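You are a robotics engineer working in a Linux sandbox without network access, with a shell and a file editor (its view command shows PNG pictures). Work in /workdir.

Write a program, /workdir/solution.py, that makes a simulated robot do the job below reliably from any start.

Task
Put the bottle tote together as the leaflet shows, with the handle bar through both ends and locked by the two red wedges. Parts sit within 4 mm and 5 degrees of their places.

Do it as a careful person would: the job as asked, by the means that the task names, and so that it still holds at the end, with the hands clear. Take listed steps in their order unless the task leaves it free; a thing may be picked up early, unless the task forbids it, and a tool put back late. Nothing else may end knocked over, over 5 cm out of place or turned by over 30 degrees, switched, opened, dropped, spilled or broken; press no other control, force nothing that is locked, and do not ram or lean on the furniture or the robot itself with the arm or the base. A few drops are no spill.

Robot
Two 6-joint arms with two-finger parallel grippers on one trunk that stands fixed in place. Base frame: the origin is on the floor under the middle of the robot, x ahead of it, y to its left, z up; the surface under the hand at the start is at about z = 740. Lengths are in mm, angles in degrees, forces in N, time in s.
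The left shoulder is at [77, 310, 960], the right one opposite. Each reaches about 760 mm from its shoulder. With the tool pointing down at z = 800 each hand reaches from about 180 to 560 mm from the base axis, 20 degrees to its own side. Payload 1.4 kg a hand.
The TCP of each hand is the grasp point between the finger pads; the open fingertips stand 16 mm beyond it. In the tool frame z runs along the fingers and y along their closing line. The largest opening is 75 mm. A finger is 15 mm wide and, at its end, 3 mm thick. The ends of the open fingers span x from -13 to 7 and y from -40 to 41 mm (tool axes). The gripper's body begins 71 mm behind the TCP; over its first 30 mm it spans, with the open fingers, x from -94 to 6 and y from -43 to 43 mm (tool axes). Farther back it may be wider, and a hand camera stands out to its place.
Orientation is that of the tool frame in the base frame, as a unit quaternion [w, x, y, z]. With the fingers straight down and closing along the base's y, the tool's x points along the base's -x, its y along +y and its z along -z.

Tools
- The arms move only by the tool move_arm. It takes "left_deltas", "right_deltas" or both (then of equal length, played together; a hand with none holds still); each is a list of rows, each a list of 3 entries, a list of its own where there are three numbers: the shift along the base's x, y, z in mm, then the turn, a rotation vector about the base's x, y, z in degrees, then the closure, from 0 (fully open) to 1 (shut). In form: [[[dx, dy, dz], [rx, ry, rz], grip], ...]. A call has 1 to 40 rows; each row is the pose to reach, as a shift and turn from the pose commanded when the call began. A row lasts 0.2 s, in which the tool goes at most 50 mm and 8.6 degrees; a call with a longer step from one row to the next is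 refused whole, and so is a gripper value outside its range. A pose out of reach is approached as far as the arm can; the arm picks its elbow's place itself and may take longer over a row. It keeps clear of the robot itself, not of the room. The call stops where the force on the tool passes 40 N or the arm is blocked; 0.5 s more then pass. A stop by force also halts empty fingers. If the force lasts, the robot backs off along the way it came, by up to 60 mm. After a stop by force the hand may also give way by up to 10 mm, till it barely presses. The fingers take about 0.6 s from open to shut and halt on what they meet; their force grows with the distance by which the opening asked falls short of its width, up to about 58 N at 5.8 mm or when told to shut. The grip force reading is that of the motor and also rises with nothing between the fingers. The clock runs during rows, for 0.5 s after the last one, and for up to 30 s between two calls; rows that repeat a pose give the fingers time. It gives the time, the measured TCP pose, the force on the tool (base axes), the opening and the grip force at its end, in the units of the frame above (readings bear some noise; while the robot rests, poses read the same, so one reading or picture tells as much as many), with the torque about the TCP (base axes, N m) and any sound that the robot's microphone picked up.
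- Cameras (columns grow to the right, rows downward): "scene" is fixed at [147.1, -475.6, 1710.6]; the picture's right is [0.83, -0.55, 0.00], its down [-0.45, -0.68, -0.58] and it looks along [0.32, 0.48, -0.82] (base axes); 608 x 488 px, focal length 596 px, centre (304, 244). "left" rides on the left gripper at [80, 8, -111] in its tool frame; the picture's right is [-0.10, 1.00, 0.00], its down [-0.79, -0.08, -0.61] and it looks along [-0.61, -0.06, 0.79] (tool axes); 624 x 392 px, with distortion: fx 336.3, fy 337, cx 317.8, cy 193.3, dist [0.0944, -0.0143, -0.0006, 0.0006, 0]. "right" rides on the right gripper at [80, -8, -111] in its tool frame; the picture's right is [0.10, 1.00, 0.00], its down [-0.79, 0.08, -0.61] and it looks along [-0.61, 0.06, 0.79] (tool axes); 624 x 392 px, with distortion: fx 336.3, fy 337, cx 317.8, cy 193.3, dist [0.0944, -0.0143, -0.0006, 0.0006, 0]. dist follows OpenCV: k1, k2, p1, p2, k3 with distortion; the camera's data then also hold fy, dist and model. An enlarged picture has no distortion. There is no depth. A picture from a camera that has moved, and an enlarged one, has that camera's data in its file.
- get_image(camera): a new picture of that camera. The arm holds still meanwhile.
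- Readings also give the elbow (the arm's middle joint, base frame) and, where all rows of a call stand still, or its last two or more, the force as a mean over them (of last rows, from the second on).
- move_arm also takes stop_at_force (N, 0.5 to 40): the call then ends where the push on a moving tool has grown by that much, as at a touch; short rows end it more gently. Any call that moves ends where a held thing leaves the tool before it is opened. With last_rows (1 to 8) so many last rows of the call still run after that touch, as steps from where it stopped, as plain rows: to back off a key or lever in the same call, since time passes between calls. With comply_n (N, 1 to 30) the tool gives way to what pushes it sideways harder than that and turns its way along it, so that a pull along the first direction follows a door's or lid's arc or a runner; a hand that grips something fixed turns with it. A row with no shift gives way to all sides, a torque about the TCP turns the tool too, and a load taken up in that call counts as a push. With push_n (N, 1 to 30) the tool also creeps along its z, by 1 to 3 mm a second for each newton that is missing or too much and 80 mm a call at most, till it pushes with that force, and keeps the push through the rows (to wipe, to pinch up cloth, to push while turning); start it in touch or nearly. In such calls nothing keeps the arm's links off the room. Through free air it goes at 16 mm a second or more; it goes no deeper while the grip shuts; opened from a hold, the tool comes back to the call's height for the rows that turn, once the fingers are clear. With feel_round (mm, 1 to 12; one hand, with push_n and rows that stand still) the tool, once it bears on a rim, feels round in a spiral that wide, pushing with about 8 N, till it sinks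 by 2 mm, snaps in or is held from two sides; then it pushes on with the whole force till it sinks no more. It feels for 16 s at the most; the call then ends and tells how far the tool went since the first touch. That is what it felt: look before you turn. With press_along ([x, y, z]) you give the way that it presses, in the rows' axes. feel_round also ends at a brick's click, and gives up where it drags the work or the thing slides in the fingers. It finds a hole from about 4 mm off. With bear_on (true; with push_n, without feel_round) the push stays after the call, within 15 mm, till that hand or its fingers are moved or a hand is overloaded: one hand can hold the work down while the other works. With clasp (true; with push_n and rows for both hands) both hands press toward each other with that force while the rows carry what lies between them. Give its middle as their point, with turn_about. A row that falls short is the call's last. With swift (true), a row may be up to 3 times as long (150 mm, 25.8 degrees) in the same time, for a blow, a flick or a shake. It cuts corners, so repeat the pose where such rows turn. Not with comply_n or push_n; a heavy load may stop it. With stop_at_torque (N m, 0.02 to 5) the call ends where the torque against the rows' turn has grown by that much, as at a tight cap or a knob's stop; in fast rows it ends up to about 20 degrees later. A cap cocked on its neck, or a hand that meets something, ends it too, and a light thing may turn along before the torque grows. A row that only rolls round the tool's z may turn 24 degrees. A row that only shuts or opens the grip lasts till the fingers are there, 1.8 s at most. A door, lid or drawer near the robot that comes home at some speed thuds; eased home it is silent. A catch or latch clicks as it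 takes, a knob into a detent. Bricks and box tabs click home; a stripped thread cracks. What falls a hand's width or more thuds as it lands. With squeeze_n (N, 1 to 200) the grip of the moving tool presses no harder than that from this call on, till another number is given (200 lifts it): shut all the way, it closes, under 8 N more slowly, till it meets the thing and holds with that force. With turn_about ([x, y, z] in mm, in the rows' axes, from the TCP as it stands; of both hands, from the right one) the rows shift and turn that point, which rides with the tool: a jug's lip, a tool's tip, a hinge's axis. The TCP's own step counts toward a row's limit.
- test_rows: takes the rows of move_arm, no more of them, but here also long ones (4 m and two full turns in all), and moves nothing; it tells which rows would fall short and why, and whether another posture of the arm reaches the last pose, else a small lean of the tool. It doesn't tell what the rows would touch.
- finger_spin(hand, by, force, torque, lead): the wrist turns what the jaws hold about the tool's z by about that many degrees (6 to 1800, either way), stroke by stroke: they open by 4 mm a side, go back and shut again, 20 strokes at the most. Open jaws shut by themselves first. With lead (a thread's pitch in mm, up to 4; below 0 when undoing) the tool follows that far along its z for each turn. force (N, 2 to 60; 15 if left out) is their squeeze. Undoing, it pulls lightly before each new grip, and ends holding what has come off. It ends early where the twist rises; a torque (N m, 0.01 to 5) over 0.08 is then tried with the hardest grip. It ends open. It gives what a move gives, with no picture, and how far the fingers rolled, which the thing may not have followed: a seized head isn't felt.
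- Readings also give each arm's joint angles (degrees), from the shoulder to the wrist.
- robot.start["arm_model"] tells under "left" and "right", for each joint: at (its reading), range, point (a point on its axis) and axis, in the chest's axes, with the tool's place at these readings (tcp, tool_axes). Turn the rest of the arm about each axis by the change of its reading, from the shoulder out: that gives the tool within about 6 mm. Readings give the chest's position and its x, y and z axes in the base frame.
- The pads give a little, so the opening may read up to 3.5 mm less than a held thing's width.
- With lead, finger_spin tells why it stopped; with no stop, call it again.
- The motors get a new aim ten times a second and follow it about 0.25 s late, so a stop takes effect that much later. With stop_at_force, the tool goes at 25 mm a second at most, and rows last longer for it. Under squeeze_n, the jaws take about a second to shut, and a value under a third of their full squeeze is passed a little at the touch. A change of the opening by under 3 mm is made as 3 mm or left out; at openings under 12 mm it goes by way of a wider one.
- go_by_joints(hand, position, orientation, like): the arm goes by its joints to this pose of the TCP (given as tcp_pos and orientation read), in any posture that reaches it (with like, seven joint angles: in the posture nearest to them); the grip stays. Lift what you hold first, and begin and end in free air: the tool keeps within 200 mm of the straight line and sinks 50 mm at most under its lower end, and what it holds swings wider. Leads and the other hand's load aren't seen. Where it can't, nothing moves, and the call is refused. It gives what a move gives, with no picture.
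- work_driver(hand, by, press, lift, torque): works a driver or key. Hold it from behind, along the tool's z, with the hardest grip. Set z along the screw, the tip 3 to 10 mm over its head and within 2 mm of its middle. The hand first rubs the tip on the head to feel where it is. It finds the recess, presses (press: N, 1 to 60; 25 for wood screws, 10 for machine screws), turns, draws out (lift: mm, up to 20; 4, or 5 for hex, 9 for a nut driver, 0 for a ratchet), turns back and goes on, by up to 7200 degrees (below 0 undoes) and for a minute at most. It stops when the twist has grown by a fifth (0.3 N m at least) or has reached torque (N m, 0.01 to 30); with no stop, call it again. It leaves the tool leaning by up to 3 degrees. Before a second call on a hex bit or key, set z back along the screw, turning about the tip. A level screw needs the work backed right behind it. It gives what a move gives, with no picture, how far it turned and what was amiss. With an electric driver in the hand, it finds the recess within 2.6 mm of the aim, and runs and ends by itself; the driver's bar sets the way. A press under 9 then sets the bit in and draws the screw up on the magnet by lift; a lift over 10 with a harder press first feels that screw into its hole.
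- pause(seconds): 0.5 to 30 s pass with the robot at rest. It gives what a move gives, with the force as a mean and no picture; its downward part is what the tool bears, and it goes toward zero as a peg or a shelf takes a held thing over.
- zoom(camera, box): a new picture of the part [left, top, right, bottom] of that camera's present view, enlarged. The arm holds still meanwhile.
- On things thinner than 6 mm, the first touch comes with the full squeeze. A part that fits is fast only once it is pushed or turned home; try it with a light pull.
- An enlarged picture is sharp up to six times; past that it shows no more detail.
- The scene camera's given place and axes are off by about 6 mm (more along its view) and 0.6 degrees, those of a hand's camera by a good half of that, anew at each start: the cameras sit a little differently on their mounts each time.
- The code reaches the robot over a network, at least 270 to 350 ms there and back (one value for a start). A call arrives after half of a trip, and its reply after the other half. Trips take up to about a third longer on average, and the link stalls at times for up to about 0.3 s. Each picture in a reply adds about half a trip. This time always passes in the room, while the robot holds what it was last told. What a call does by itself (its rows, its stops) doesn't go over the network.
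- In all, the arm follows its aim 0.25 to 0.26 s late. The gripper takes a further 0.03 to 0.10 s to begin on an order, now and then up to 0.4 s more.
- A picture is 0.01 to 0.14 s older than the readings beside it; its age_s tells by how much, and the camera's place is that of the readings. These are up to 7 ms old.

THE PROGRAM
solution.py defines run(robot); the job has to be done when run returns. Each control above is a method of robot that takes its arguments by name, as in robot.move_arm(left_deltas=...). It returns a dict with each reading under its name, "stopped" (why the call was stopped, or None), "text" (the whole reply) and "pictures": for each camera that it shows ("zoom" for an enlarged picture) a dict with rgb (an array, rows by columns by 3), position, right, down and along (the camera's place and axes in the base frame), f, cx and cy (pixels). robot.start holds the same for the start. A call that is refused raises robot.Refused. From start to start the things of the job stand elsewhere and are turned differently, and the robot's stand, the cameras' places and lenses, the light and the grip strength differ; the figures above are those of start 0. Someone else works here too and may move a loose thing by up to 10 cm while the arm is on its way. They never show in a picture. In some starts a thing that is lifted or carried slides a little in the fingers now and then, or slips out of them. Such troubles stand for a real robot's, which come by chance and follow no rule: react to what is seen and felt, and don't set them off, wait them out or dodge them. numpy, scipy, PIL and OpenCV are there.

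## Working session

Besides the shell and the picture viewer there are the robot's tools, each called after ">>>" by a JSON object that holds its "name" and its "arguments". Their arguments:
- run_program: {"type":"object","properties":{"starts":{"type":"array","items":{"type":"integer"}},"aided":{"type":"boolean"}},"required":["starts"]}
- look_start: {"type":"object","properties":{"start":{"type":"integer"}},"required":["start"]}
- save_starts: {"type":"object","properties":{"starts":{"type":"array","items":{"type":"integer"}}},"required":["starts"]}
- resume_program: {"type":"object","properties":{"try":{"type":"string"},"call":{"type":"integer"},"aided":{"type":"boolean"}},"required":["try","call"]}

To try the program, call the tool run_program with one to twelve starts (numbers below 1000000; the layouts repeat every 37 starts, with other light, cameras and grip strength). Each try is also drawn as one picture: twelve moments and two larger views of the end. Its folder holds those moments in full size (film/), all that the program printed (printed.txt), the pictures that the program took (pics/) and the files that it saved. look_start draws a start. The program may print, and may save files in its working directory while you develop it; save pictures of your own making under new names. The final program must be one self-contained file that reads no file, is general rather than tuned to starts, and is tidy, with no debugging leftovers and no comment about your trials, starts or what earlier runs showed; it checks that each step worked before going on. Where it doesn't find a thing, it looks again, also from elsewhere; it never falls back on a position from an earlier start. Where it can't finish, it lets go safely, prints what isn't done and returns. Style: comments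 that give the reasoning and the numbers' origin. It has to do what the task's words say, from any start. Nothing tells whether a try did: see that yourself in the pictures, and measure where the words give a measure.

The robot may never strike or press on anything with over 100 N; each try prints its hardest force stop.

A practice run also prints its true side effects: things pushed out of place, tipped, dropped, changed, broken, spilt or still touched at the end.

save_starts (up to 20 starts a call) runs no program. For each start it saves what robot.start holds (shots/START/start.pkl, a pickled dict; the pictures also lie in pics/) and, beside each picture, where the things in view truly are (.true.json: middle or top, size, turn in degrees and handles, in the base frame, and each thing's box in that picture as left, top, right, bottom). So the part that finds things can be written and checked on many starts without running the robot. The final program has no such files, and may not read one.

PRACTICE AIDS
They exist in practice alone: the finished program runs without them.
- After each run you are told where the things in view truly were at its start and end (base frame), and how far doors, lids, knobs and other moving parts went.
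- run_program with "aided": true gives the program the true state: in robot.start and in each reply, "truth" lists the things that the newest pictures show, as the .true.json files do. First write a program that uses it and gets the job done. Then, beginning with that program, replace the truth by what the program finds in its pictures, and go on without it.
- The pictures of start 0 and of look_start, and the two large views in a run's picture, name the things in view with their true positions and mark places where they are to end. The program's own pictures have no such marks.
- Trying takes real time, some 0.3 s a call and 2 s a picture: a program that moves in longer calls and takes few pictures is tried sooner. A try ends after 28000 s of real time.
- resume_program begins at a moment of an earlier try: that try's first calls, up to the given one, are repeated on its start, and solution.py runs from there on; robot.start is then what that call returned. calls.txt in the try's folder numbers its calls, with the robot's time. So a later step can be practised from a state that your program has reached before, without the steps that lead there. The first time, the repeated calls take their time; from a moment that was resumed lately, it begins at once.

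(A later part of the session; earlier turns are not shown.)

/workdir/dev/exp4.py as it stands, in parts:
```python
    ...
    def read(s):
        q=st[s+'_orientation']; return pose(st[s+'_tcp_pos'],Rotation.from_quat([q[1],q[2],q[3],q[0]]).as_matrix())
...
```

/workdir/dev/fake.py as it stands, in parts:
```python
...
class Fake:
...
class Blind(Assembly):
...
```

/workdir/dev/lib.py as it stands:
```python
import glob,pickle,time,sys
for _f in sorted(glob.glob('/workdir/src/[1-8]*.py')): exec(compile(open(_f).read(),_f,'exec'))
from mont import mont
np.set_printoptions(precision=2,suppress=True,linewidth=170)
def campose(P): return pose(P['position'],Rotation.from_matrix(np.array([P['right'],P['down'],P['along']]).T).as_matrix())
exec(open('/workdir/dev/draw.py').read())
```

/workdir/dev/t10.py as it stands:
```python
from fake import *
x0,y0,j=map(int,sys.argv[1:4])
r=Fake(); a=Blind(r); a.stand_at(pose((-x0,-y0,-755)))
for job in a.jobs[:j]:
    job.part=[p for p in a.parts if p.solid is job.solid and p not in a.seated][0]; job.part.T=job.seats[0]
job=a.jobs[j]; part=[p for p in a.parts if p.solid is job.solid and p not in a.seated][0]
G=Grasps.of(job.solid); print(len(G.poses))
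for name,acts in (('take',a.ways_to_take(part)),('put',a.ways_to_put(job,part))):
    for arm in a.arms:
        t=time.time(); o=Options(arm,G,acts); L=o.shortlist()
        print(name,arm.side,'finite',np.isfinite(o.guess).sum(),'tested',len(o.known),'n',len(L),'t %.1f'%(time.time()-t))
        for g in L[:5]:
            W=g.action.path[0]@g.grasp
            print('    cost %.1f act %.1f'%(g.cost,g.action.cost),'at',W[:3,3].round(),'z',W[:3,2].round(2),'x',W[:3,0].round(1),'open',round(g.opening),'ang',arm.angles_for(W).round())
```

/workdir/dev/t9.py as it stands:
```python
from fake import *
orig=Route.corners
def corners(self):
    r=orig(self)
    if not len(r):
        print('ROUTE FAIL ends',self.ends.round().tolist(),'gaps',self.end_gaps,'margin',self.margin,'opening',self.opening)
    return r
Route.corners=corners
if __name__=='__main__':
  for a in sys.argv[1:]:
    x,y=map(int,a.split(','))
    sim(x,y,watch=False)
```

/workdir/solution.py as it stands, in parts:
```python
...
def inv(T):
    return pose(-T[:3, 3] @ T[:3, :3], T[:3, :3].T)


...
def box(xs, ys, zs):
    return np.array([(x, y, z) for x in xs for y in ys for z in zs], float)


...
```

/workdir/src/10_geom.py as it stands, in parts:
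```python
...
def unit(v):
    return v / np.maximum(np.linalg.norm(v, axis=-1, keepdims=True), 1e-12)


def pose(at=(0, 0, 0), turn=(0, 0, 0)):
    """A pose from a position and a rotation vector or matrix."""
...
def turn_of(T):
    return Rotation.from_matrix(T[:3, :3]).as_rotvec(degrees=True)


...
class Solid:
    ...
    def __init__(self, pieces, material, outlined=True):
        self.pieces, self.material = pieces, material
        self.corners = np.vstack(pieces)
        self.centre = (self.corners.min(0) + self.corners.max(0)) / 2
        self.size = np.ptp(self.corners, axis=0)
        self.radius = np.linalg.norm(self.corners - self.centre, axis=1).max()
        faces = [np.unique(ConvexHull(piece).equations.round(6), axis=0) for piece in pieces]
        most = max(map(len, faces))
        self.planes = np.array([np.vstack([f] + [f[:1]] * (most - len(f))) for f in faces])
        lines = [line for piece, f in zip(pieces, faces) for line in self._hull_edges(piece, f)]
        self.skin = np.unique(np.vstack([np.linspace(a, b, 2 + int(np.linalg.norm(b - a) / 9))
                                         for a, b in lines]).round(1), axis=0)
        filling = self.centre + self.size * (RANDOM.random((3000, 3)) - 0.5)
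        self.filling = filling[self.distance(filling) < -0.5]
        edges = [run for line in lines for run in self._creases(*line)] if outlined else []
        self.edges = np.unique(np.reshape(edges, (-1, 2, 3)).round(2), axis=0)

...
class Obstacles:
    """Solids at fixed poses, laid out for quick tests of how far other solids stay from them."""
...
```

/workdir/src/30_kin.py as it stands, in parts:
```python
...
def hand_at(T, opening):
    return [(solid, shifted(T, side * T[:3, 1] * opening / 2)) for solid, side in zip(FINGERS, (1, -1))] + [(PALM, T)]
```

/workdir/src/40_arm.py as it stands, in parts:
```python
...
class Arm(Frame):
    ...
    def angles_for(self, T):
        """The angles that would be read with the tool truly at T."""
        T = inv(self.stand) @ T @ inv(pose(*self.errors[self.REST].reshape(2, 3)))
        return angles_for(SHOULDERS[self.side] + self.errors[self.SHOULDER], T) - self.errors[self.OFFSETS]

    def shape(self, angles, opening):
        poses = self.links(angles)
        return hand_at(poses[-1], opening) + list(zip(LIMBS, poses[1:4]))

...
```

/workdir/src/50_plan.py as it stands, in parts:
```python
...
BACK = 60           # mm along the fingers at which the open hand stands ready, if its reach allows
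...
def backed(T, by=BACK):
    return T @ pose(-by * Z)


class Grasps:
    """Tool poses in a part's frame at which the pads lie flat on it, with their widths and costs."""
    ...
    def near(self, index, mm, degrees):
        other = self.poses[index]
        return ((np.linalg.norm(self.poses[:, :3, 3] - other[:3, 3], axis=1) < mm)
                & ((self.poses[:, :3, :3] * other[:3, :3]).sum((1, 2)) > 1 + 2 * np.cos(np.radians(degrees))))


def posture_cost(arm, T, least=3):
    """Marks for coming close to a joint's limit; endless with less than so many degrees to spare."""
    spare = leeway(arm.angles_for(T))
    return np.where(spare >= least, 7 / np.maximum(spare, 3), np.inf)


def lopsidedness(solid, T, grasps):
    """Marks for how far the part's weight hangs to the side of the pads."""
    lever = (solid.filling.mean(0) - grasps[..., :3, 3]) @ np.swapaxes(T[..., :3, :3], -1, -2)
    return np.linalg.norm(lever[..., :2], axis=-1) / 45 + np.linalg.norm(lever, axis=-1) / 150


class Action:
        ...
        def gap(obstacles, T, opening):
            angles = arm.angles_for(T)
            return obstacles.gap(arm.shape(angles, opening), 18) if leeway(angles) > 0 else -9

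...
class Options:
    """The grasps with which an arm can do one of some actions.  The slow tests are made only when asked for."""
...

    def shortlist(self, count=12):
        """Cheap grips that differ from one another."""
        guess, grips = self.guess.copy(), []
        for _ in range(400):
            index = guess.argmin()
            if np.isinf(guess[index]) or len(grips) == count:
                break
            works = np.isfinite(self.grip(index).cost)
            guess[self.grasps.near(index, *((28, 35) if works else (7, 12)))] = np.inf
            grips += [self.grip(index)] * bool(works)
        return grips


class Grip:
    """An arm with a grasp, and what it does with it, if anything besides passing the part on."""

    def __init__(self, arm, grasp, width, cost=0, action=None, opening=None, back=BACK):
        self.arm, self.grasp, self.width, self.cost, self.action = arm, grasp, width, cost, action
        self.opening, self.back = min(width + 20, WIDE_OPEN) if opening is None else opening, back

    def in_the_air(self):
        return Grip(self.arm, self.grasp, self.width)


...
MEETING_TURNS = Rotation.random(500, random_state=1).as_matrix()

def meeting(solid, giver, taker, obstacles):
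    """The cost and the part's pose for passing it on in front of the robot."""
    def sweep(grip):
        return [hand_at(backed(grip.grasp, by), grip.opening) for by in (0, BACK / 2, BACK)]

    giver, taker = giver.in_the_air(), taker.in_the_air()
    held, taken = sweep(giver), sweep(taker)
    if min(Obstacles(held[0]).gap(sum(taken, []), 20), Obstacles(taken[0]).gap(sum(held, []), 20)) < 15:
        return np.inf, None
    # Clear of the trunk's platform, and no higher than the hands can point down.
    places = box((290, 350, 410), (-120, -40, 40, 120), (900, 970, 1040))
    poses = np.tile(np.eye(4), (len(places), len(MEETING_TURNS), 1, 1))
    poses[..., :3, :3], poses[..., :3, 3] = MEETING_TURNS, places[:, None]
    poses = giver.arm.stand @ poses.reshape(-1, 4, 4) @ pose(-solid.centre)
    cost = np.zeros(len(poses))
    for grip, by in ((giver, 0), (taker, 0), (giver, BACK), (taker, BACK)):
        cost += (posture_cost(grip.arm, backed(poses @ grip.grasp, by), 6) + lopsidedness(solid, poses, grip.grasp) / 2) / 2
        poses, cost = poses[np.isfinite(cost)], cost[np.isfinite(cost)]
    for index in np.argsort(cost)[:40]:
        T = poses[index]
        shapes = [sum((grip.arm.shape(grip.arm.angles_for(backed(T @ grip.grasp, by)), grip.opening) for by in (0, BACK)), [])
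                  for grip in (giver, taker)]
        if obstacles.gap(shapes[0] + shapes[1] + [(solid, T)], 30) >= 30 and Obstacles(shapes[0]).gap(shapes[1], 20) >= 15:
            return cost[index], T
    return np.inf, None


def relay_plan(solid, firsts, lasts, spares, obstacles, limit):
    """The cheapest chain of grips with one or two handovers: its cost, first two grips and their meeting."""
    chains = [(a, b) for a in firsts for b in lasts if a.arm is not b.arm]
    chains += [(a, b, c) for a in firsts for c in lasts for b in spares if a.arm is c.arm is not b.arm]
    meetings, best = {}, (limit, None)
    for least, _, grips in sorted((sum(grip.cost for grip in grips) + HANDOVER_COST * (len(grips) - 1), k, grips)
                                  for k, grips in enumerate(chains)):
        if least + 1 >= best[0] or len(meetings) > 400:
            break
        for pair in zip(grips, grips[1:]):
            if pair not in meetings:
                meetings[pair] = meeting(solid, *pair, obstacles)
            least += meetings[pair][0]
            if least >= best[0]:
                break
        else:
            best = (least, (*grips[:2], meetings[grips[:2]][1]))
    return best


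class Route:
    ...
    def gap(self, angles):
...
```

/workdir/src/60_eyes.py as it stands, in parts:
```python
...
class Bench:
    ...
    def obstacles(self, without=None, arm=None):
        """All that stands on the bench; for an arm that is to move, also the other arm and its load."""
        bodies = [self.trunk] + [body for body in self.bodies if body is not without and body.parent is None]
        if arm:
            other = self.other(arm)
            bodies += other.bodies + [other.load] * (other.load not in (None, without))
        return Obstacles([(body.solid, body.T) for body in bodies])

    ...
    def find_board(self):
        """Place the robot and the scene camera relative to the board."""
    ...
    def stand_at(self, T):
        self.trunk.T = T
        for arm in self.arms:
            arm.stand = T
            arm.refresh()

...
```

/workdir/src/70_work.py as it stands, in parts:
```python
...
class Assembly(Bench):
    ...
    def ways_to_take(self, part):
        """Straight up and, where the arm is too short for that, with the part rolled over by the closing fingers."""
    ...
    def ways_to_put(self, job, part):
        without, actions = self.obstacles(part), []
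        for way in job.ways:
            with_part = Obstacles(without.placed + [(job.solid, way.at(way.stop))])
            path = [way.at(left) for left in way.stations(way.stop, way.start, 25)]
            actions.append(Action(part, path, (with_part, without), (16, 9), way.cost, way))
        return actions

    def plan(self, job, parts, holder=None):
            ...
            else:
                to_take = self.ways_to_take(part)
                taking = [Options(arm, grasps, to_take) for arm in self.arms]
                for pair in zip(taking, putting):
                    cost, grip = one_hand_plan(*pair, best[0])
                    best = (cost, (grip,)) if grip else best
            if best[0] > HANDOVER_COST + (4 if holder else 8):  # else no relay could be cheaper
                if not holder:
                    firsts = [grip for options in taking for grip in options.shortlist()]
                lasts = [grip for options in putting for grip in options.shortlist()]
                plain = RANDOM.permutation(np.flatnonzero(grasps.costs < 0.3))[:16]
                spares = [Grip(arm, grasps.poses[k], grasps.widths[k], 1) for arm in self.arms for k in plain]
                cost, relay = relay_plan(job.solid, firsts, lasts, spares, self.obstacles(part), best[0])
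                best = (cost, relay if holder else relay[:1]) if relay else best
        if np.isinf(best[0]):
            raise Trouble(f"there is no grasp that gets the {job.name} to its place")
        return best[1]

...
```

```bash
cd /workdir && python3 - <<'EOF'
p='src/50_plan.py'; s=open(p).read()
old=s[s.index("    def shortlist(self, count=12):"):s.index("class Grip:")]
new='''    def shortlist(self, count):
        """Cheap grips that differ from one another."""
        cost, grips = self.guess + 0.8, []
        for _ in range(700):
            index = cost.argmin()
            if np.isinf(cost[index]) or len(grips) == count:
                break
            grip = self.grip(index)
            if grip.cost < cost[index] + 0.5:
                grips.append(grip)
                cost[self.grasps.near(index, 28, 35)] = np.inf
            else:
                # Its close neighbours will hardly do better.
                alike = self.grasps.near(index, 3, 5)
                cost[alike] = np.maximum(cost[alike], grip.cost)
        return grips


'''
s=s.replace(old,new)
s=s.replace("len(meetings) > 400","len(meetings) > 1200")
open(p,'w').write(s)
p='src/70_work.py'; s=open(p).read()
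s=s.replace("for options in taking for grip in options.shortlist()]","for options in taking for grip in options.shortlist(36)]")
s=s.replace("for options in putting for grip in options.shortlist()]","for options in putting for grip in options.shortlist(12)]")
open(p,'w').write(s)
EOF
sed -i 's/o.shortlist()/o.shortlist(12)/' dev/t10.py; python3 dev/t10.py 525 100 2
(python3 dev/t9.py 475,0 475,50 475,100 > /tmp/a.txt 2>&1 &  python3 dev/t9.py 525,0 525,50 525,100 > /tmp/b.txt 2>&1; wait); cat /tmp/a.txt /tmp/b.txt | grep -v -e wedge -e short -e ' end ' -e rail | cut -c1-150
```

```text
6759
take left finite 0 tested 0 n 0 t 0.1
take right finite 1085 tested 14 n 12 t 0.1
    cost 1.6 act 0.0 at [  30. -293.   60.] z [-0.    0.17 -0.98] x [-0.   1.   0.2] open 30 ang [  4.  60. -35.  64.  10.  94.]
    cost 1.6 act 0.0 at [  30. -296.   59.] z [-0.    0.5  -0.87] x [ 0.  -0.9 -0.5] open 30 ang [  7.  59. -35.  62.  30. -82.]
    cost 1.7 act 0.0 at [  30. -262.   53.] z [-0.    0.5  -0.87] x [ 0.  -0.9 -0.5] open 30 ang [ 11.  60. -35.  60.  29. -78.]
    cost 1.9 act 0.0 at [  30. -261.   66.] z [-0.    0.34 -0.94] x [-0.   0.9  0.3] open 30 ang [  5.  60. -33.  62.  20.  95.]
    cost 2.4 act 0.0 at [  30. -316.   76.] z [-0.    0.34 -0.94] x [-0.   0.9  0.3] open 30 ang [ -2.  60. -35.  66.  20.  88.]
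put left finite 378 tested 194 n 4 t 3.1
    cost 3.9 act 0.5 at [-4. 43. 91.] z [ 0.05  0.   -1.  ] x [-0.  1.  0.] open 24 ang [-24.  56. -38.  69.   1.  66.]
    cost 4.0 act 0.5 at [-4. 43. 91.] z [ 0.05 -0.   -1.  ] x [-0.  1. -0.] open 24 ang [-24.  56. -38.  69.   1.  66.]
    cost 5.4 act 0.0 at [  0. -73.  82.] z [ 0.   -0.34 -0.94] x [ 0.  -0.9  0.3] open 24 ang [ -21.   57.  -31.   57.  -19. -112.]
    cost 5.5 act 0.0 at [  0. -73.  82.] z [ 0.   -0.34 -0.94] x [ 0.  -0.9  0.3] open 24 ang [ -21.   57.  -31.   57.  -19. -112.]
put right finite 52 tested 42 n 0 t 0.3
475 0
   long divider take right long divider cost 2.8 act 0.0 at [43.  0. 81.] z [ 0.  0. -1.] x [ 1. -0.  0.] open 30 t 2.4
   long divider put  right long divider cost 3.7 act 0.5 at [43.  0. 81.] z [ 0. -0. -1.] x [ 1. -0.  0.] open 25 t 0.8
   handle bar take right bar cost 9.2 act 4.0 at [115.   0.  20.] z [-0.17 -0.   -0.98] x [-1.   0.   0.2] open 42 t 18.3
   handle bar put  right bar cost 5.5 act 0.0 at [115.  -0.  20.] z [-0.17  0.   -0.98] x [-1.  -0.   0.2] open 37 t 1.2
calls 136 rows 1288 time 35
475 50
   long divider take right long divider cost 3.3 act 0.0 at [61.  0. 81.] z [ 0.  0. -1.] x [ 1. -0.  0.] open 30 t 2.2
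   long divider put  right long divider cost 6.5 act 2.5 at [61. -0. 81.] z [ 0.  0. -1.] x [1. 0. 0.] open 25 t 0.8
   handle bar take right bar cost 7.9 act 3.0 at [115.   0.  20.] z [-0.17 -0.   -0.98] x [-1.   0.   0.2] open 42 t 17.6
   handle bar put  right bar cost 5.8 act 0.0 at [115.  -0.  20.] z [-0.17 -0.   -0.98] x [-1.   0.   0.2] open 37 t 1.2
calls 135 rows 1289 time 34
475 100
   long divider take right long divider cost 3.4 act 0.0 at [44.  0. 83.] z [-0.17 -0.   -0.98] x [ 1.   0.  -0.2] open 30 t 4.7
   long divider put  right long divider cost 10.6 act 6.0 at [44. -0. 83.] z [-0.17  0.   -0.98] x [ 1.  -0.  -0.2] open 25 t 3.9
   handle bar take right bar cost 8.3 act 3.0 at [119.   0.  20.] z [-0.64 -0.   -0.77] x [ 0.8  0.  -0.6] open 42 t 16.5
   handle bar put  right bar cost 5.6 act 0.0 at [119.   0.  20.] z [-0.64  0.   -0.77] x [ 0.8  0.  -0.6] open 37 t 1.1
calls 136 rows 1310 time 38
525 0
   long divider take right long divider cost 4.0 act 0.0 at [44.  0. 83.] z [-0.17 -0.   -0.98] x [ 1.   0.  -0.2] open 30 t 1.9
   long divider put  right long divider cost 8.1 act 2.5 at [44. -0. 83.] z [-0.17  0.   -0.98] x [ 1.   0.  -0.2] open 25 t 0.7
   handle bar take right bar cost 6.2 act 4.0 at [-2.  0. 25.] z [ 0.17  0.   -0.98] x [-1.   0.  -0.2] open 42 t 17.2
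   handle bar pass left bar cost 6.2 act 0.0 at [125.   2.  11.] z [-0.77 -0.64 -0.  ] x [-0.6  0.8  0. ] open 38 t 10.1
   handle bar put  left bar cost 5.5 act 0.0 at [125.   2.  11.] z [-0.77 -0.64  0.  ] x [-0.6  0.8 -0. ] open 39 t 1.3
calls 157 rows 1553 time 53
525 50
   long divider take right long divider cost 3.5 act 0.0 at [44.  0. 81.] z [-0.17 -0.   -0.98] x [ 1.   0.  -0.2] open 30 t 3.6
   long divider put  right long divider cost 14.1 act 11.0 at [44.  0. 81.] z [-0.17 -0.   -0.98] x [ 1.   0.  -0.2] open 25 t 3.2
   handle bar take right bar cost 6.3 act 4.0 at [ 0.  0. 25.] z [ 0.  0. -1.] x [-1.  0. -0.] open 42 t 16.2
   handle bar pass left bar cost 7.0 act 0.0 at [124.  -2.  11.] z [-0.64 -0.77 -0.  ] x [-0.8  0.6  0. ] open 38 t 8.9
   handle bar put  left bar cost 6.3 act 0.0 at [124.  -2.  11.] z [-0.64 -0.77 -0.  ] x [-0.8  0.6  0. ] open 39 t 1.2
calls 144 rows 1377 time 51
525 100
TROUBLE there is no grasp that gets the long divider to its place
   handle bar take right bar cost 12.4 act 2.0 at [126.  -0.  11.] z [-0.87  0.5   0.  ] x [ 0.5  0.9 -0. ] open 33 t 17.6
   handle bar put  right bar cost 6.0 act 0.0 at [126.  -0.  11.] z [-0.87  0.5  -0.  ] x [ 0.5  0.9 -0. ] open 39 t 1.2
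calls 119 rows 1047 time 39
```

```bash
cd /workdir && cat > dev/t12.py <<'EOF'
from fake import *
x0,y0,j=map(int,sys.argv[1:4])
r=Fake(); a=Blind(r); a.stand_at(pose((-x0,-y0,-755)))
for job in a.jobs[:j]:
    job.part=[p for p in a.parts if p.solid is job.solid and p not in a.seated][0]; job.part.T=job.seats[0]
job=a.jobs[j]; part=[p for p in a.parts if p.solid is job.solid and p not in a.seated][0]
G=Grasps.of(job.solid)
t=time.time()
F=Options(a.arms[1],G,a.ways_to_take(part)).shortlist(200); L=Options(a.arms[0],G,a.ways_to_put(job,part)).shortlist(12)
print(len(F),len(L),time.time()-t)
ob=a.obstacles(part)
for l in L:
    print('last',l.cost,l.grasp[:3,3].round(),l.grasp[:3,2].round(2),l.grasp[:3,0].round(1))
    for k,f in enumerate(F):
        def sweep(grip): return [hand_at(backed(grip.grasp, by), grip.width+20) for by in (0, BACK / 2, BACK)]
        held,taken=sweep(f),sweep(l)
        g=min(Obstacles(held[0]).gap(sum(taken, []), 20), Obstacles(taken[0]).gap(sum(held, []), 20))
        if g>8: print('    ',k,round(f.cost,1),f.grasp[:3,3].round(),f.grasp[:3,2].round(2),f.grasp[:3,0].round(1),round(g),meeting(job.solid,f,l,ob)[0])
EOF
python3 dev/t12.py 525 100 2
```

```text
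21 4 3.7051010131835938
last 3.891662011731543 [43.  0. 81.] [ 0.  0. -1.] [ 1. -0.  0.]
last 4.024072794682686 [-43.   0.  81.] [ 0.  0. -1.] [-1.  0. -0.]
     18 4.9 [92.  0. 24.] [-0.77 -0.   -0.64] [ 0.6  0.  -0.8] 20 inf
     19 5.2 [59.  0. 57.] [-0.77 -0.   -0.64] [-0.6  0.   0.8] 12 inf
last 5.386317262816126 [73.  0. 72.] [ 0.34  0.   -0.94] [ 0.9 -0.   0.3]
last 5.525433337015487 [-73.   0.  72.] [-0.34 -0.   -0.94] [-0.9  0.   0.3]
```

```bash
cd /workdir && cat >> dev/t12.py <<'EOF'
giver,taker=F[18].in_the_air(),L[1].in_the_air(); solid=job.solid
places = box((290, 350, 410), (-120, -40, 40, 120), (900, 970, 1040))
poses = np.tile(np.eye(4), (len(places), len(MEETING_TURNS), 1, 1))
poses[..., :3, :3], poses[..., :3, 3] = MEETING_TURNS, places[:, None]
poses = giver.arm.stand @ poses.reshape(-1, 4, 4) @ pose(-solid.centre)
cost = np.zeros(len(poses))
for grip, by in ((giver, 0), (taker, 0), (giver, BACK), (taker, BACK)):
    cost += (posture_cost(grip.arm, backed(poses @ grip.grasp, by), 6) + lopsidedness(solid, poses, grip.grasp) / 2) / 2
    poses, cost = poses[np.isfinite(cost)], cost[np.isfinite(cost)]; print(len(cost))
for index in np.argsort(cost)[:40:3]:
    T = poses[index]
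    shapes = [sum((grip.arm.shape(grip.arm.angles_for(backed(T @ grip.grasp, by)), grip.opening) for by in (0, BACK)), []) for grip in (giver, taker)]
    print(cost[index].round(1),T[:3,3].round(),ob.gap(shapes[0] + shapes[1] + [(solid, T)], 30), Obstacles(shapes[0]).gap(shapes[1], 20))
EOF
python3 dev/t12.py 525 100 2 | tail -18
```

```text
1650
297
207
156
2.3 [-108. -254.  130.] 27.212396979094052 3.162579701831362
2.4 [-114. -249.  120.] 13.47434301910667 3.1625797018314046
2.4 [-99.  18. 181.] 16.4232487248459 3.1625797018311417
2.5 [-99.  18. 111.] 6.385094812828385 3.16257970183176
2.5 [-114. -169.  120.] -3.067410167345219 3.162579701831504
2.5 [-85.  28. 193.] 30 5.399084254586166
2.5 [-85.  28. 123.] 17.469092322952573 5.3990842545861994
2.5 [-234. -169.  120.] 30 3.162579701831369
2.6 [-159.  -62.  181.] 5.005793202724988 3.1625797018312625
2.6 [-85. -52. 193.] 30 5.39908425458604
2.6 [-173. -243.  115.] 7.767745514141087 3.1625797018314685
2.6 [-113. -243.  115.] 21.180237209290503 3.1625797018316604
2.6 [-210.   18.  117.] -1.2508717235778448 3.16257970183122
2.6 [-145.   28.  123.] 30 5.399084254586164
```

```bash
cd /workdir && python3 - <<'EOF'
p='src/50_plan.py'; s=open(p).read()
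old=s[s.index("def meeting(solid"):s.index("def relay_plan(")]
new='''def meeting(solid, giver, taker, obstacles):
    """The cost and the part's pose for passing it on in front of the robot."""
    def apart(shape):
        """The least gap between the two while one holds the part and the other comes or goes."""
        return min(Obstacles(shape(a, 0)).gap(sum((shape(b, by) for by in (0, BACK / 2, BACK)), []), 25)
                   for a, b in (grips, grips[::-1]))

    grips = giver.in_the_air(), taker.in_the_air()
    room = apart(lambda grip, by: hand_at(backed(grip.grasp, by), grip.opening))
    if room < 12:
        return np.inf, None
    # Clear of the trunk's platform, and no higher than the hands can point down.
    places = box((280, 330, 380), (-120, -40, 40, 120), (920, 980, 1040))
    poses = np.tile(np.eye(4), (len(places), len(MEETING_TURNS), 1, 1))
    poses[..., :3, :3], poses[..., :3, 3] = MEETING_TURNS, places[:, None]
    poses = giver.arm.stand @ poses.reshape(-1, 4, 4) @ pose(-solid.centre)
    cost = np.full(len(poses), 40 / room - 1.6)
    for grip, by in ((giver, 0), (taker, 0), (giver, BACK), (taker, BACK)):
        cost += (posture_cost(grip.arm, backed(poses @ grip.grasp, by), 6) + lopsidedness(solid, poses, grip.grasp) / 2) / 2
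        poses, cost = poses[np.isfinite(cost)], cost[np.isfinite(cost)]
    for index in np.argsort(cost)[:80]:
        def shape(grip, by):
            return grip.arm.shape(grip.arm.angles_for(backed(poses[index] @ grip.grasp, by)), grip.opening)

        whole = sum((shape(grip, by) for grip in grips for by in (0, BACK)), [(solid, poses[index])])
        if obstacles.gap(whole, 30) >= 30 and apart(shape) >= room - 1:
            return cost[index], poses[index]
    return np.inf, None


'''
s=s.replace(old,new)
open(p,'w').write(s)
EOF
(python3 dev/t9.py 475,100 525,100 > /tmp/a.txt 2>&1 &  python3 dev/t9.py 525,0 525,50  > /tmp/b.txt 2>&1; wait); cat /tmp/a.txt /tmp/b.txt | grep -v -e wedge -e short -e ' end ' -e rail | cut -c1-150
```

```text
475 100
   long divider take right long divider cost 3.4 act 0.0 at [44.  0. 83.] z [-0.17 -0.   -0.98] x [ 1.   0.  -0.2] open 30 t 5.4
   long divider put  right long divider cost 10.6 act 6.0 at [44. -0. 83.] z [-0.17  0.   -0.98] x [ 1.  -0.  -0.2] open 25 t 4.6
   handle bar take right bar cost 8.3 act 3.0 at [119.   0.  20.] z [-0.64 -0.   -0.77] x [ 0.8  0.  -0.6] open 42 t 19.6
   handle bar put  right bar cost 5.6 act 0.0 at [119.   0.  20.] z [-0.64  0.   -0.77] x [ 0.8  0.  -0.6] open 37 t 1.2
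calls 137 rows 1330 time 45
525 100
TROUBLE there is no grasp that gets the long divider to its place
   handle bar take right bar cost 12.4 act 2.0 at [126.  -0.  11.] z [-0.87  0.5   0.  ] x [ 0.5  0.9 -0. ] open 33 t 17.8
   handle bar put  right bar cost 6.0 act 0.0 at [126.  -0.  11.] z [-0.87  0.5  -0.  ] x [ 0.5  0.9 -0. ] open 39 t 1.3
calls 119 rows 1082 time 42
525 0
   long divider take right long divider cost 4.0 act 0.0 at [44.  0. 83.] z [-0.17 -0.   -0.98] x [ 1.   0.  -0.2] open 30 t 2.3
   long divider put  right long divider cost 8.1 act 2.5 at [44. -0. 83.] z [-0.17  0.   -0.98] x [ 1.   0.  -0.2] open 25 t 0.9
   handle bar take right bar cost 6.2 act 4.0 at [-2.  0. 25.] z [ 0.17  0.   -0.98] x [-1.   0.  -0.2] open 42 t 19.5
   handle bar pass left bar cost 6.2 act 0.0 at [125.   2.  11.] z [-0.77 -0.64 -0.  ] x [-0.6  0.8  0. ] open 38 t 11.8
   handle bar put  left bar cost 5.5 act 0.0 at [125.   2.  11.] z [-0.77 -0.64  0.  ] x [-0.6  0.8  0. ] open 39 t 1.5
calls 157 rows 1567 time 62
525 50
   long divider take right long divider cost 3.5 act 0.0 at [44.  0. 81.] z [-0.17 -0.   -0.98] x [ 1.   0.  -0.2] open 30 t 4.0
   long divider put  right long divider cost 14.1 act 11.0 at [44.  0. 81.] z [-0.17 -0.   -0.98] x [ 1.   0.  -0.2] open 25 t 3.2
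   handle bar take right bar cost 6.3 act 4.0 at [ 0.  0. 25.] z [ 0.  0. -1.] x [-1.  0. -0.] open 42 t 18.9
   handle bar pass left bar cost 7.0 act 0.0 at [124.  -2.  11.] z [-0.64 -0.77 -0.  ] x [-0.8  0.6  0. ] open 38 t 11.5
   handle bar put  left bar cost 6.3 act 0.0 at [124.  -2.  11.] z [-0.64 -0.77 -0.  ] x [-0.8  0.6  0. ] open 39 t 1.5
calls 145 rows 1395 time 59
```

```bash
cd /workdir && cat > dev/t13.py <<'EOF'
from fake import *
def g(at,z,x):
    z=unit(np.array(z,float)); x=np.array(x,float); x=unit(x-z*(x@z)); return pose(at,np.c_[x,np.cross(z,x),z])
A=g((92,0,24),(-.77,0,-.64),(.64,0,-.77)); B=g((-43,0,81),(0,0,-1),(-1,0,0))
for a in (0,30,60):
    for b in (0,30,60):
        print(a,b,[[round(float(Obstacles([p]).gap([q],200)),1) for p in hand_at(backed(A,a),28)] for q in hand_at(backed(B,b),28)])
EOF
python3 dev/t13.py
```

```text
0 0 [[28.0, 4.4, 3.5], [4.4, 28.0, 3.5], [5.4, 5.4, 22.1]]
0 30 [[28.0, 5.0, 10.1], [5.0, 28.0, 10.1], [6.6, 6.6, 33.1]]
0 60 [[28.0, 10.0, 22.6], [10.0, 28.0, 22.6], [10.8, 10.8, 51.0]]
30 0 [[28.0, 8.2, 8.6], [8.2, 28.0, 8.6], [14.5, 14.5, 36.5]]
30 30 [[28.0, 20.1, 8.3], [20.1, 28.0, 8.3], [9.5, 9.5, 45.2]]
30 60 [[28.0, 15.5, 17.1], [15.5, 28.0, 17.1], [10.9, 10.9, 50.0]]
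60 0 [[28.0, 11.1, 14.5], [11.1, 28.0, 14.5], [31.7, 31.7, 53.8]]
60 30 [[28.0, 8.5, 11.0], [8.5, 28.0, 11.0], [18.1, 18.1, 52.4]]
60 60 [[35.7, 35.7, 13.0], [35.7, 35.7, 13.0], [19.8, 19.8, 68.2]]
```

```bash
cd /workdir && python3 - <<'EOF'
p='src/10_geom.py'; s=open(p).read()
s=s.replace("""        most = max(map(len, faces))
        self.planes = np.array([np.vstack([f] + [f[:1]] * (most - len(f))) for f in faces])
""","""        # Distances are reckoned from planes; those of a box around each piece keep them fair beyond sharp edges.
        boxes = [np.c_[np.r_[np.eye(3), -np.eye(3)], np.r_[-piece.max(0), piece.min(0)]].round(6) for piece in pieces]
        planes = [np.unique(np.vstack(pair) + 0.0, axis=0) for pair in zip(faces, boxes)]
        most = max(map(len, planes))
        self.planes = np.array([np.vstack([p] + [p[:1]] * (most - len(p))) for p in planes])
""")
open(p,'w').write(s)
EOF
python3 dev/t13.py | head -3
(python3 dev/t9.py 475,100 525,100 > /tmp/a.txt 2>&1 &  python3 dev/t9.py 525,0 525,50  > /tmp/b.txt 2>&1; wait); cat /tmp/a.txt /tmp/b.txt | grep -v -e wedge -e short -e ' end ' -e rail | cut -c1-150
```

```text
0 0 [[28.0, 16.8, 20.3], [16.8, 28.0, 20.3], [20.7, 20.7, 22.1]]
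0 30 [[28.6, 28.6, 28.0], [28.6, 28.6, 28.0], [37.1, 37.1, 33.1]]
0 60 [[58.1, 58.1, 46.4], [58.1, 58.1, 46.4], [67.1, 67.1, 51.0]]
475 100
   long divider take right long divider cost 3.4 act 0.0 at [44.  0. 83.] z [-0.17 -0.   -0.98] x [ 1.   0.  -0.2] open 30 t 6.0
   long divider put  right long divider cost 10.6 act 6.0 at [44. -0. 83.] z [-0.17  0.   -0.98] x [ 1.  -0.  -0.2] open 25 t 5.1
   handle bar take right bar cost 8.3 act 3.0 at [119.   0.  20.] z [-0.64 -0.   -0.77] x [ 0.8  0.  -0.6] open 42 t 21.9
   handle bar put  right bar cost 5.6 act 0.0 at [119.   0.  20.] z [-0.64  0.   -0.77] x [ 0.8  0.  -0.6] open 37 t 1.4
calls 137 rows 1330 time 50
525 100
   long divider take right long divider cost 4.9 act 0.0 at [92.  0. 24.] z [-0.77 -0.   -0.64] x [ 0.6  0.  -0.8] open 30 t 5.3
   long divider pass left long divider cost 4.0 act 0.5 at [-43.   0.  81.] z [ 0.  0. -1.] x [-1.  0. -0.] open 24 t 4.7
   long divider put  left long divider cost 3.6 act 0.5 at [-43.  -0.  81.] z [ 0.  0. -1.] x [-1. -0. -0.] open 25 t 0.9
   handle bar take right bar cost 12.4 act 2.0 at [126.  -0.  11.] z [-0.87  0.5   0.  ] x [ 0.5  0.9 -0. ] open 33 t 20.3
   handle bar put  right bar cost 6.0 act 0.0 at [126.  -0.  11.] z [-0.87  0.5   0.  ] x [0.5 0.9 0. ] open 39 t 1.4
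calls 148 rows 1417 time 53
525 0
   long divider take right long divider cost 4.0 act 0.0 at [44.  0. 83.] z [-0.17 -0.   -0.98] x [ 1.   0.  -0.2] open 30 t 2.5
   long divider put  right long divider cost 8.1 act 2.5 at [44. -0. 83.] z [-0.17  0.   -0.98] x [ 1.   0.  -0.2] open 25 t 0.9
   handle bar take right bar cost 6.2 act 4.0 at [-2.  0. 25.] z [ 0.17  0.   -0.98] x [-1.   0.  -0.2] open 42 t 21.8
   handle bar pass left bar cost 6.2 act 0.0 at [125.   2.  11.] z [-0.77 -0.64 -0.  ] x [-0.6  0.8  0. ] open 38 t 13.1
   handle bar put  left bar cost 5.5 act 0.0 at [125.   2.  11.] z [-0.77 -0.64 -0.  ] x [-0.6  0.8  0. ] open 39 t 1.6
calls 158 rows 1606 time 68
525 50
   long divider take right long divider cost 3.5 act 0.0 at [44.  0. 81.] z [-0.17 -0.   -0.98] x [ 1.   0.  -0.2] open 30 t 4.4
   long divider put  right long divider cost 14.1 act 11.0 at [44.  0. 81.] z [-0.17 -0.   -0.98] x [ 1.   0.  -0.2] open 25 t 4.0
   handle bar take right bar cost 6.3 act 4.0 at [ 0.  0. 25.] z [ 0.  0. -1.] x [-1.  0. -0.] open 42 t 21.2
   handle bar pass left bar cost 7.0 act 0.0 at [124.  -2.  11.] z [-0.64 -0.77 -0.  ] x [-0.8  0.6  0. ] open 38 t 12.3
   handle bar put  left bar cost 6.3 act 0.0 at [124.  -2.  11.] z [-0.64 -0.77 -0.  ] x [-0.8  0.6  0. ] open 39 t 1.5
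calls 145 rows 1395 time 67
```

```bash
cd /workdir && python3 -c "
import json;d=json.load(open('shots/11/pics/000_scene.true.json'));print(json.dumps(d)[:2500])"; cat dev/exp4.py; ls runs/009_start0 runs/009_start0/pics | head -30; head -c 1200 runs/009_start0/calls.txt
```

```text
{"time_s": 0.0, "things": [{"name": "tote end", "centre": [460.0, 320.0, 849.0], "size": [170.0, 12.0, 187.0], "yaw": 0.0, "tilt": 0, "foot_top_z": [755.0, 942.0], "box": [214, 109, 285, 182]}, {"name": "tote end", "centre": [460.0, 255.0, 849.0], "size": [170.0, 12.0, 187.0], "yaw": 0.0, "tilt": 0, "foot_top_z": [755.0, 942.0], "box": [222, 127, 295, 200]}, {"name": "long divider", "centre": [505.0, -280.0, 793.0], "size": [174.0, 8.0, 76.0], "yaw": -90.0, "tilt": 0, "foot_top_z": [755.0, 831.0], "box": [357, 323, 410, 425]}, {"name": "short divider", "centre": [450.0, 190.0, 789.0], "size": [123.0, 8.0, 68.0], "yaw": 0.0, "tilt": 0, "foot_top_z": [755.0, 823.0], "box": [238, 183, 291, 220]}, {"name": "side rail", "centre": [360.0, -183.0, 774.0], "size": [230.0, 10.0, 40.0], "yaw": 160.0, "tilt": 7, "foot_top_z": [740.0, 808.0], "box": [243, 348, 350, 365]}, {"name": "side rail", "centre": [594.0, -339.0, 775.0], "size": [230.0, 10.0, 40.0], "yaw": 82.0, "tilt": 0, "foot_top_z": [755.0, 795.0], "box": [413, 328, 473, 457]}, {"name": "handle bar", "centre": [640.0, -280.0, 778.0], "size": [256.0, 20.0, 22.0], "yaw": -90.0, "tilt": 0, "foot_top_z": [767.0, 789.0], "box": [408, 293, 490, 418]}, {"name": "tusk wedge", "centre": [405.0, 385.0, 790.0], "size": [22.0, 12.0, 64.0], "yaw": 0.0, "tilt": 0, "foot_top_z": [758.0, 822.0], "box": [215, 140, 226, 154]}, {"name": "tusk wedge", "centre": [475.0, 385.0, 790.0], "size": [22.0, 12.0, 64.0], "yaw": 0.0, "tilt": 0, "foot_top_z": [758.0, 822.0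]}]}
import pickle
DOWN=np.diag([-1.,1,-1])
def run(robot):
    st=dict(robot.start); log=[]
    BASE={'left':np.array([60,300,960.]),'right':np.array([60,-300,960.])}
    def read(s):
        q=st[s+'_orientation']; return pose(st[s+'_tcp_pos'],Rotation.from_quat([q[1],q[2],q[3],q[0]]).as_matrix())
    cmd={s:read(s) for s in BASE}
    def note(tag,r):
        st.update(r); log.append((tag,dict(cmd),{s:read(s) for s in BASE},{k:v for k,v in r.items() if k not in('pictures','truth')}))
    def send(paths,tag,**kw):
        for s,P in paths.items():
            kw[s+'_deltas']=[[list(x[:3]),list(x[3:]),0] for x in (step_between(cmd[s],p) for p in P)]; cmd[s]=P[-1]
        r=robot.move_arm(**kw); note(tag,r)
        if r['stopped'] or 'reach' in r['text']: print(r['text'][:300])
    def go(Q,n,tag):
        send({s:[chain(BASE[s],angles_for(BASE[s],cmd[s])*(1-k/n)+Q[s]*k/n)[-1] for k in range(1,n+1)] for s in Q},tag)
    def step(d,n,tag,**kw): send({s:[shifted(cmd[s],np.array(d,float)*k/n) for k in range(1,n+1)] for s in BASE},tag,**kw)
    goal={'left':pose((450,150,985),pose(turn=(0,-10,0))[:3,:3]@DOWN),'right':pose((480,-200,900),pose(turn=(0,0,80))[:3,:3]@DOWN)}
    go({s:angles_for(BASE[s],goal[s]) for s in BASE},25,'big')
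    note('pause',robot.pause(seconds=2))
    for k in range(5): step((0,0,0),1,'zero1')
    for k in range(3): step((0,0,0),8,'zero8')
    for k in range(10): step((.1,0,0),1,'x.1')
    for k in range(12): step((0,.3,0),1,'y.3')
    for k in range(12): step((0,0,-.3),1,'z-.3')
    for k in range(10): step((0,0,-2),1,'z-2')
    for k in range(5):
        step((0,0,10),2,'up'); step((0,0,-10),2,'down')
    for k in range(5):
        step((0,0,10),2,'up'); step((0,0,-10),12,'down slow')
    for k in range(4):
        step((0,0,10),2,'up'); step((0,0,-10),4,'down force',stop_at_force=10)
    pickle.dump(log,open('log.pkl','wb'))
runs/009_start0:
calls.txt
film
film.png
log.pkl
pics
printed.txt
solution.py

runs/009_start0/pics:
000_left.json
000_left.png
000_right.json
000_right.png
000_scene.json
000_scene.png
1 5.7 s move_arm
2 8.8 s pause
3 9.8 s move_arm
4 10.8 s move_arm
5 11.8 s move_arm
6 12.9 s move_arm
7 14.0 s move_arm
8 16.4 s move_arm
9 18.8 s move_arm
10 21.3 s move_arm
11 22.5 s move_arm
12 23.6 s move_arm
13 24.6 s move_arm
14 25.6 s move_arm
15 26.7 s move_arm
16 27.8 s move_arm
17 28.8 s move_arm
18 29.8 s move_arm
19 30.9 s move_arm
20 31.9 s move_arm
21 33.0 s move_arm
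22 34.1 s move_arm
23 35.1 s move_arm
24 36.2 s move_arm
25 37.3 s move_arm
26 38.3 s move_arm
27 39.4 s move_arm
28 40.4 s move_arm
29 41.4 s move_arm
30 42.5 s move_arm
31 43.6 s move_arm
32 44.6 s move_arm
33 45.7 s move_arm
34 46.7 s move_arm
35 47.8 s move_arm
36 48.8 s move_arm
37 49.8 s move_arm
38 50.9 s move_arm
39 51.9 s move_arm
40 53.0 s move_arm
41 54.1 s move_arm
42 55.1 s move_arm
43 56.1 s move_arm
44 57.2 s move_arm
45 58.2 s move_arm
46 59.4 s move_arm
47 60.4 s move_arm
48 61.4 s move_arm
49 62.5 s move_arm
50 63.5 s move_arm
51 64.6 s move_arm
52 65.6 s move_arm
53 66.7 s move_arm
54 67.7 s move_arm
55 69.0 s move_arm
56 70.2 s move_arm
57 71.5 s move_arm
58 72.8 s move_arm
59 74.0 s move_arm
60 75.3 s move_arm
61 76.6 s move_arm
62 77.9 s move_arm
63 79.1 s move_arm
64 80.4 s move_arm
```

```bash
cd /workdir && cat > dev/t14.py <<'EOF'
from fake import *
import json
class R(Fake):
    def get_image(self,camera): return self.start
for s in range(20):
    r=R(s); a=Assembly(r); t=time.time()
    try: a.find_board()
    except Trouble as e: print(s,e); continue
    th=[x for x in json.load(open(f'shots/{s}/pics/000_scene.true.json'))['things'] if x['name']=='short divider']
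    S=inv(a.trunk.T); print(s,'moves',r.n,'origin',S[:3,3],'turn',turn_of(S),'true',th and np.array(th[0]['centre'])-(-25,190,34),'tint',a.scene.tint,'t %.1f'%(time.time()-t))
EOF
python3 dev/t14.py
```

```text
0 moves 0 origin [481.17  -3.04 754.43] turn [-0.   -0.   -0.11] true [475.   0. 755.] tint [-0.01 -0.01] t 4.0
1 moves 0 origin [476.07  -3.99 754.66] turn [-0.    0.    0.09] true [475.   0. 755.] tint [-0.03 -0.  ] t 3.7
2 moves 0 origin [471.17  48.97 755.02] turn [0.   0.   0.03] true [475.  50. 755.] tint [ 0.02 -0.01] t 3.5
3 moves 0 origin [538.4   42.87 754.69] turn [-0.   -0.    0.08] true [525.  50. 755.] tint [-0.03  0.02] t 3.9
4 moves 0 origin [471.99   4.66 755.02] turn [-0.   0.   0.3] true [475.   0. 755.] tint [-0.03  0.04] t 3.7
5 moves 0 origin [529.26   1.35 755.06] turn [-0.    0.   -0.56] true [525.   0. 755.] tint [0.01 0.02] t 3.8
6 moves 0 origin [482.04  -0.39 754.83] turn [ 0.  -0.  -0.1] true [475.   0. 755.] tint [-0.   -0.02] t 3.7
7 moves 0 origin [481.55  -7.58 754.76] turn [-0.   -0.   -0.43] true [475.   0. 755.] tint [0.01 0.01] t 3.7
8 moves 0 origin [471.    -1.65 755.8 ] turn [-0.    0.    0.44] true [475.   0. 755.] tint [-0.02  0.01] t 3.8
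9 moves 0 origin [525.85  -1.57 754.44] turn [-0.    0.   -0.19] true [525.   0. 755.] tint [ 0.   -0.01] t 3.8
10 moves 0 origin [485.67  47.51 754.78] turn [ 0.   -0.   -0.44] true [475.  50. 755.] tint [ 0.02 -0.01] t 3.7
11 moves 0 origin [472.65  -4.63 755.19] turn [-0.    0.    0.07] true [475.   0. 755.] tint [-0.02  0.01] t 3.8
12 moves 0 origin [478.94 -11.85 754.91] turn [-0.   -0.    0.33] true [475.   0. 755.] tint [ 0.   -0.03] t 3.9
13 moves 0 origin [476.43  88.74 754.72] turn [-0.    0.   -0.02] true [475. 100. 755.] tint [ 0.01 -0.  ] t 3.7
14 moves 0 origin [477.45  62.14 755.15] turn [ 0.   -0.    0.17] true [475.  50. 755.] tint [ 0.02 -0.04] t 3.7
15 moves 0 origin [472.75   3.29 755.11] turn [ 0.   -0.    0.45] true [475.   0. 755.] tint [ 0.02 -0.02] t 4.0
16 moves 0 origin [479.59   5.56 754.4 ] turn [ 0.   -0.   -0.04] true [475.   0. 755.] tint [ 0.03 -0.03] t 3.8
17 moves 0 origin [475.39  -3.54 755.64] turn [-0.   -0.   -0.38] true [475.   0. 755.] tint [-0.01 -0.01] t 3.7
18 moves 0 origin [531.52  99.33 754.67] turn [-0.    0.    0.36] true [525. 100. 755.] tint [ 0.02 -0.  ] t 3.7
19 moves 0 origin [523.27  46.6  755.25] turn [-0.   -0.   -0.51] true [525.  50. 755.] tint [ 0.02 -0.01] t 3.8
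```

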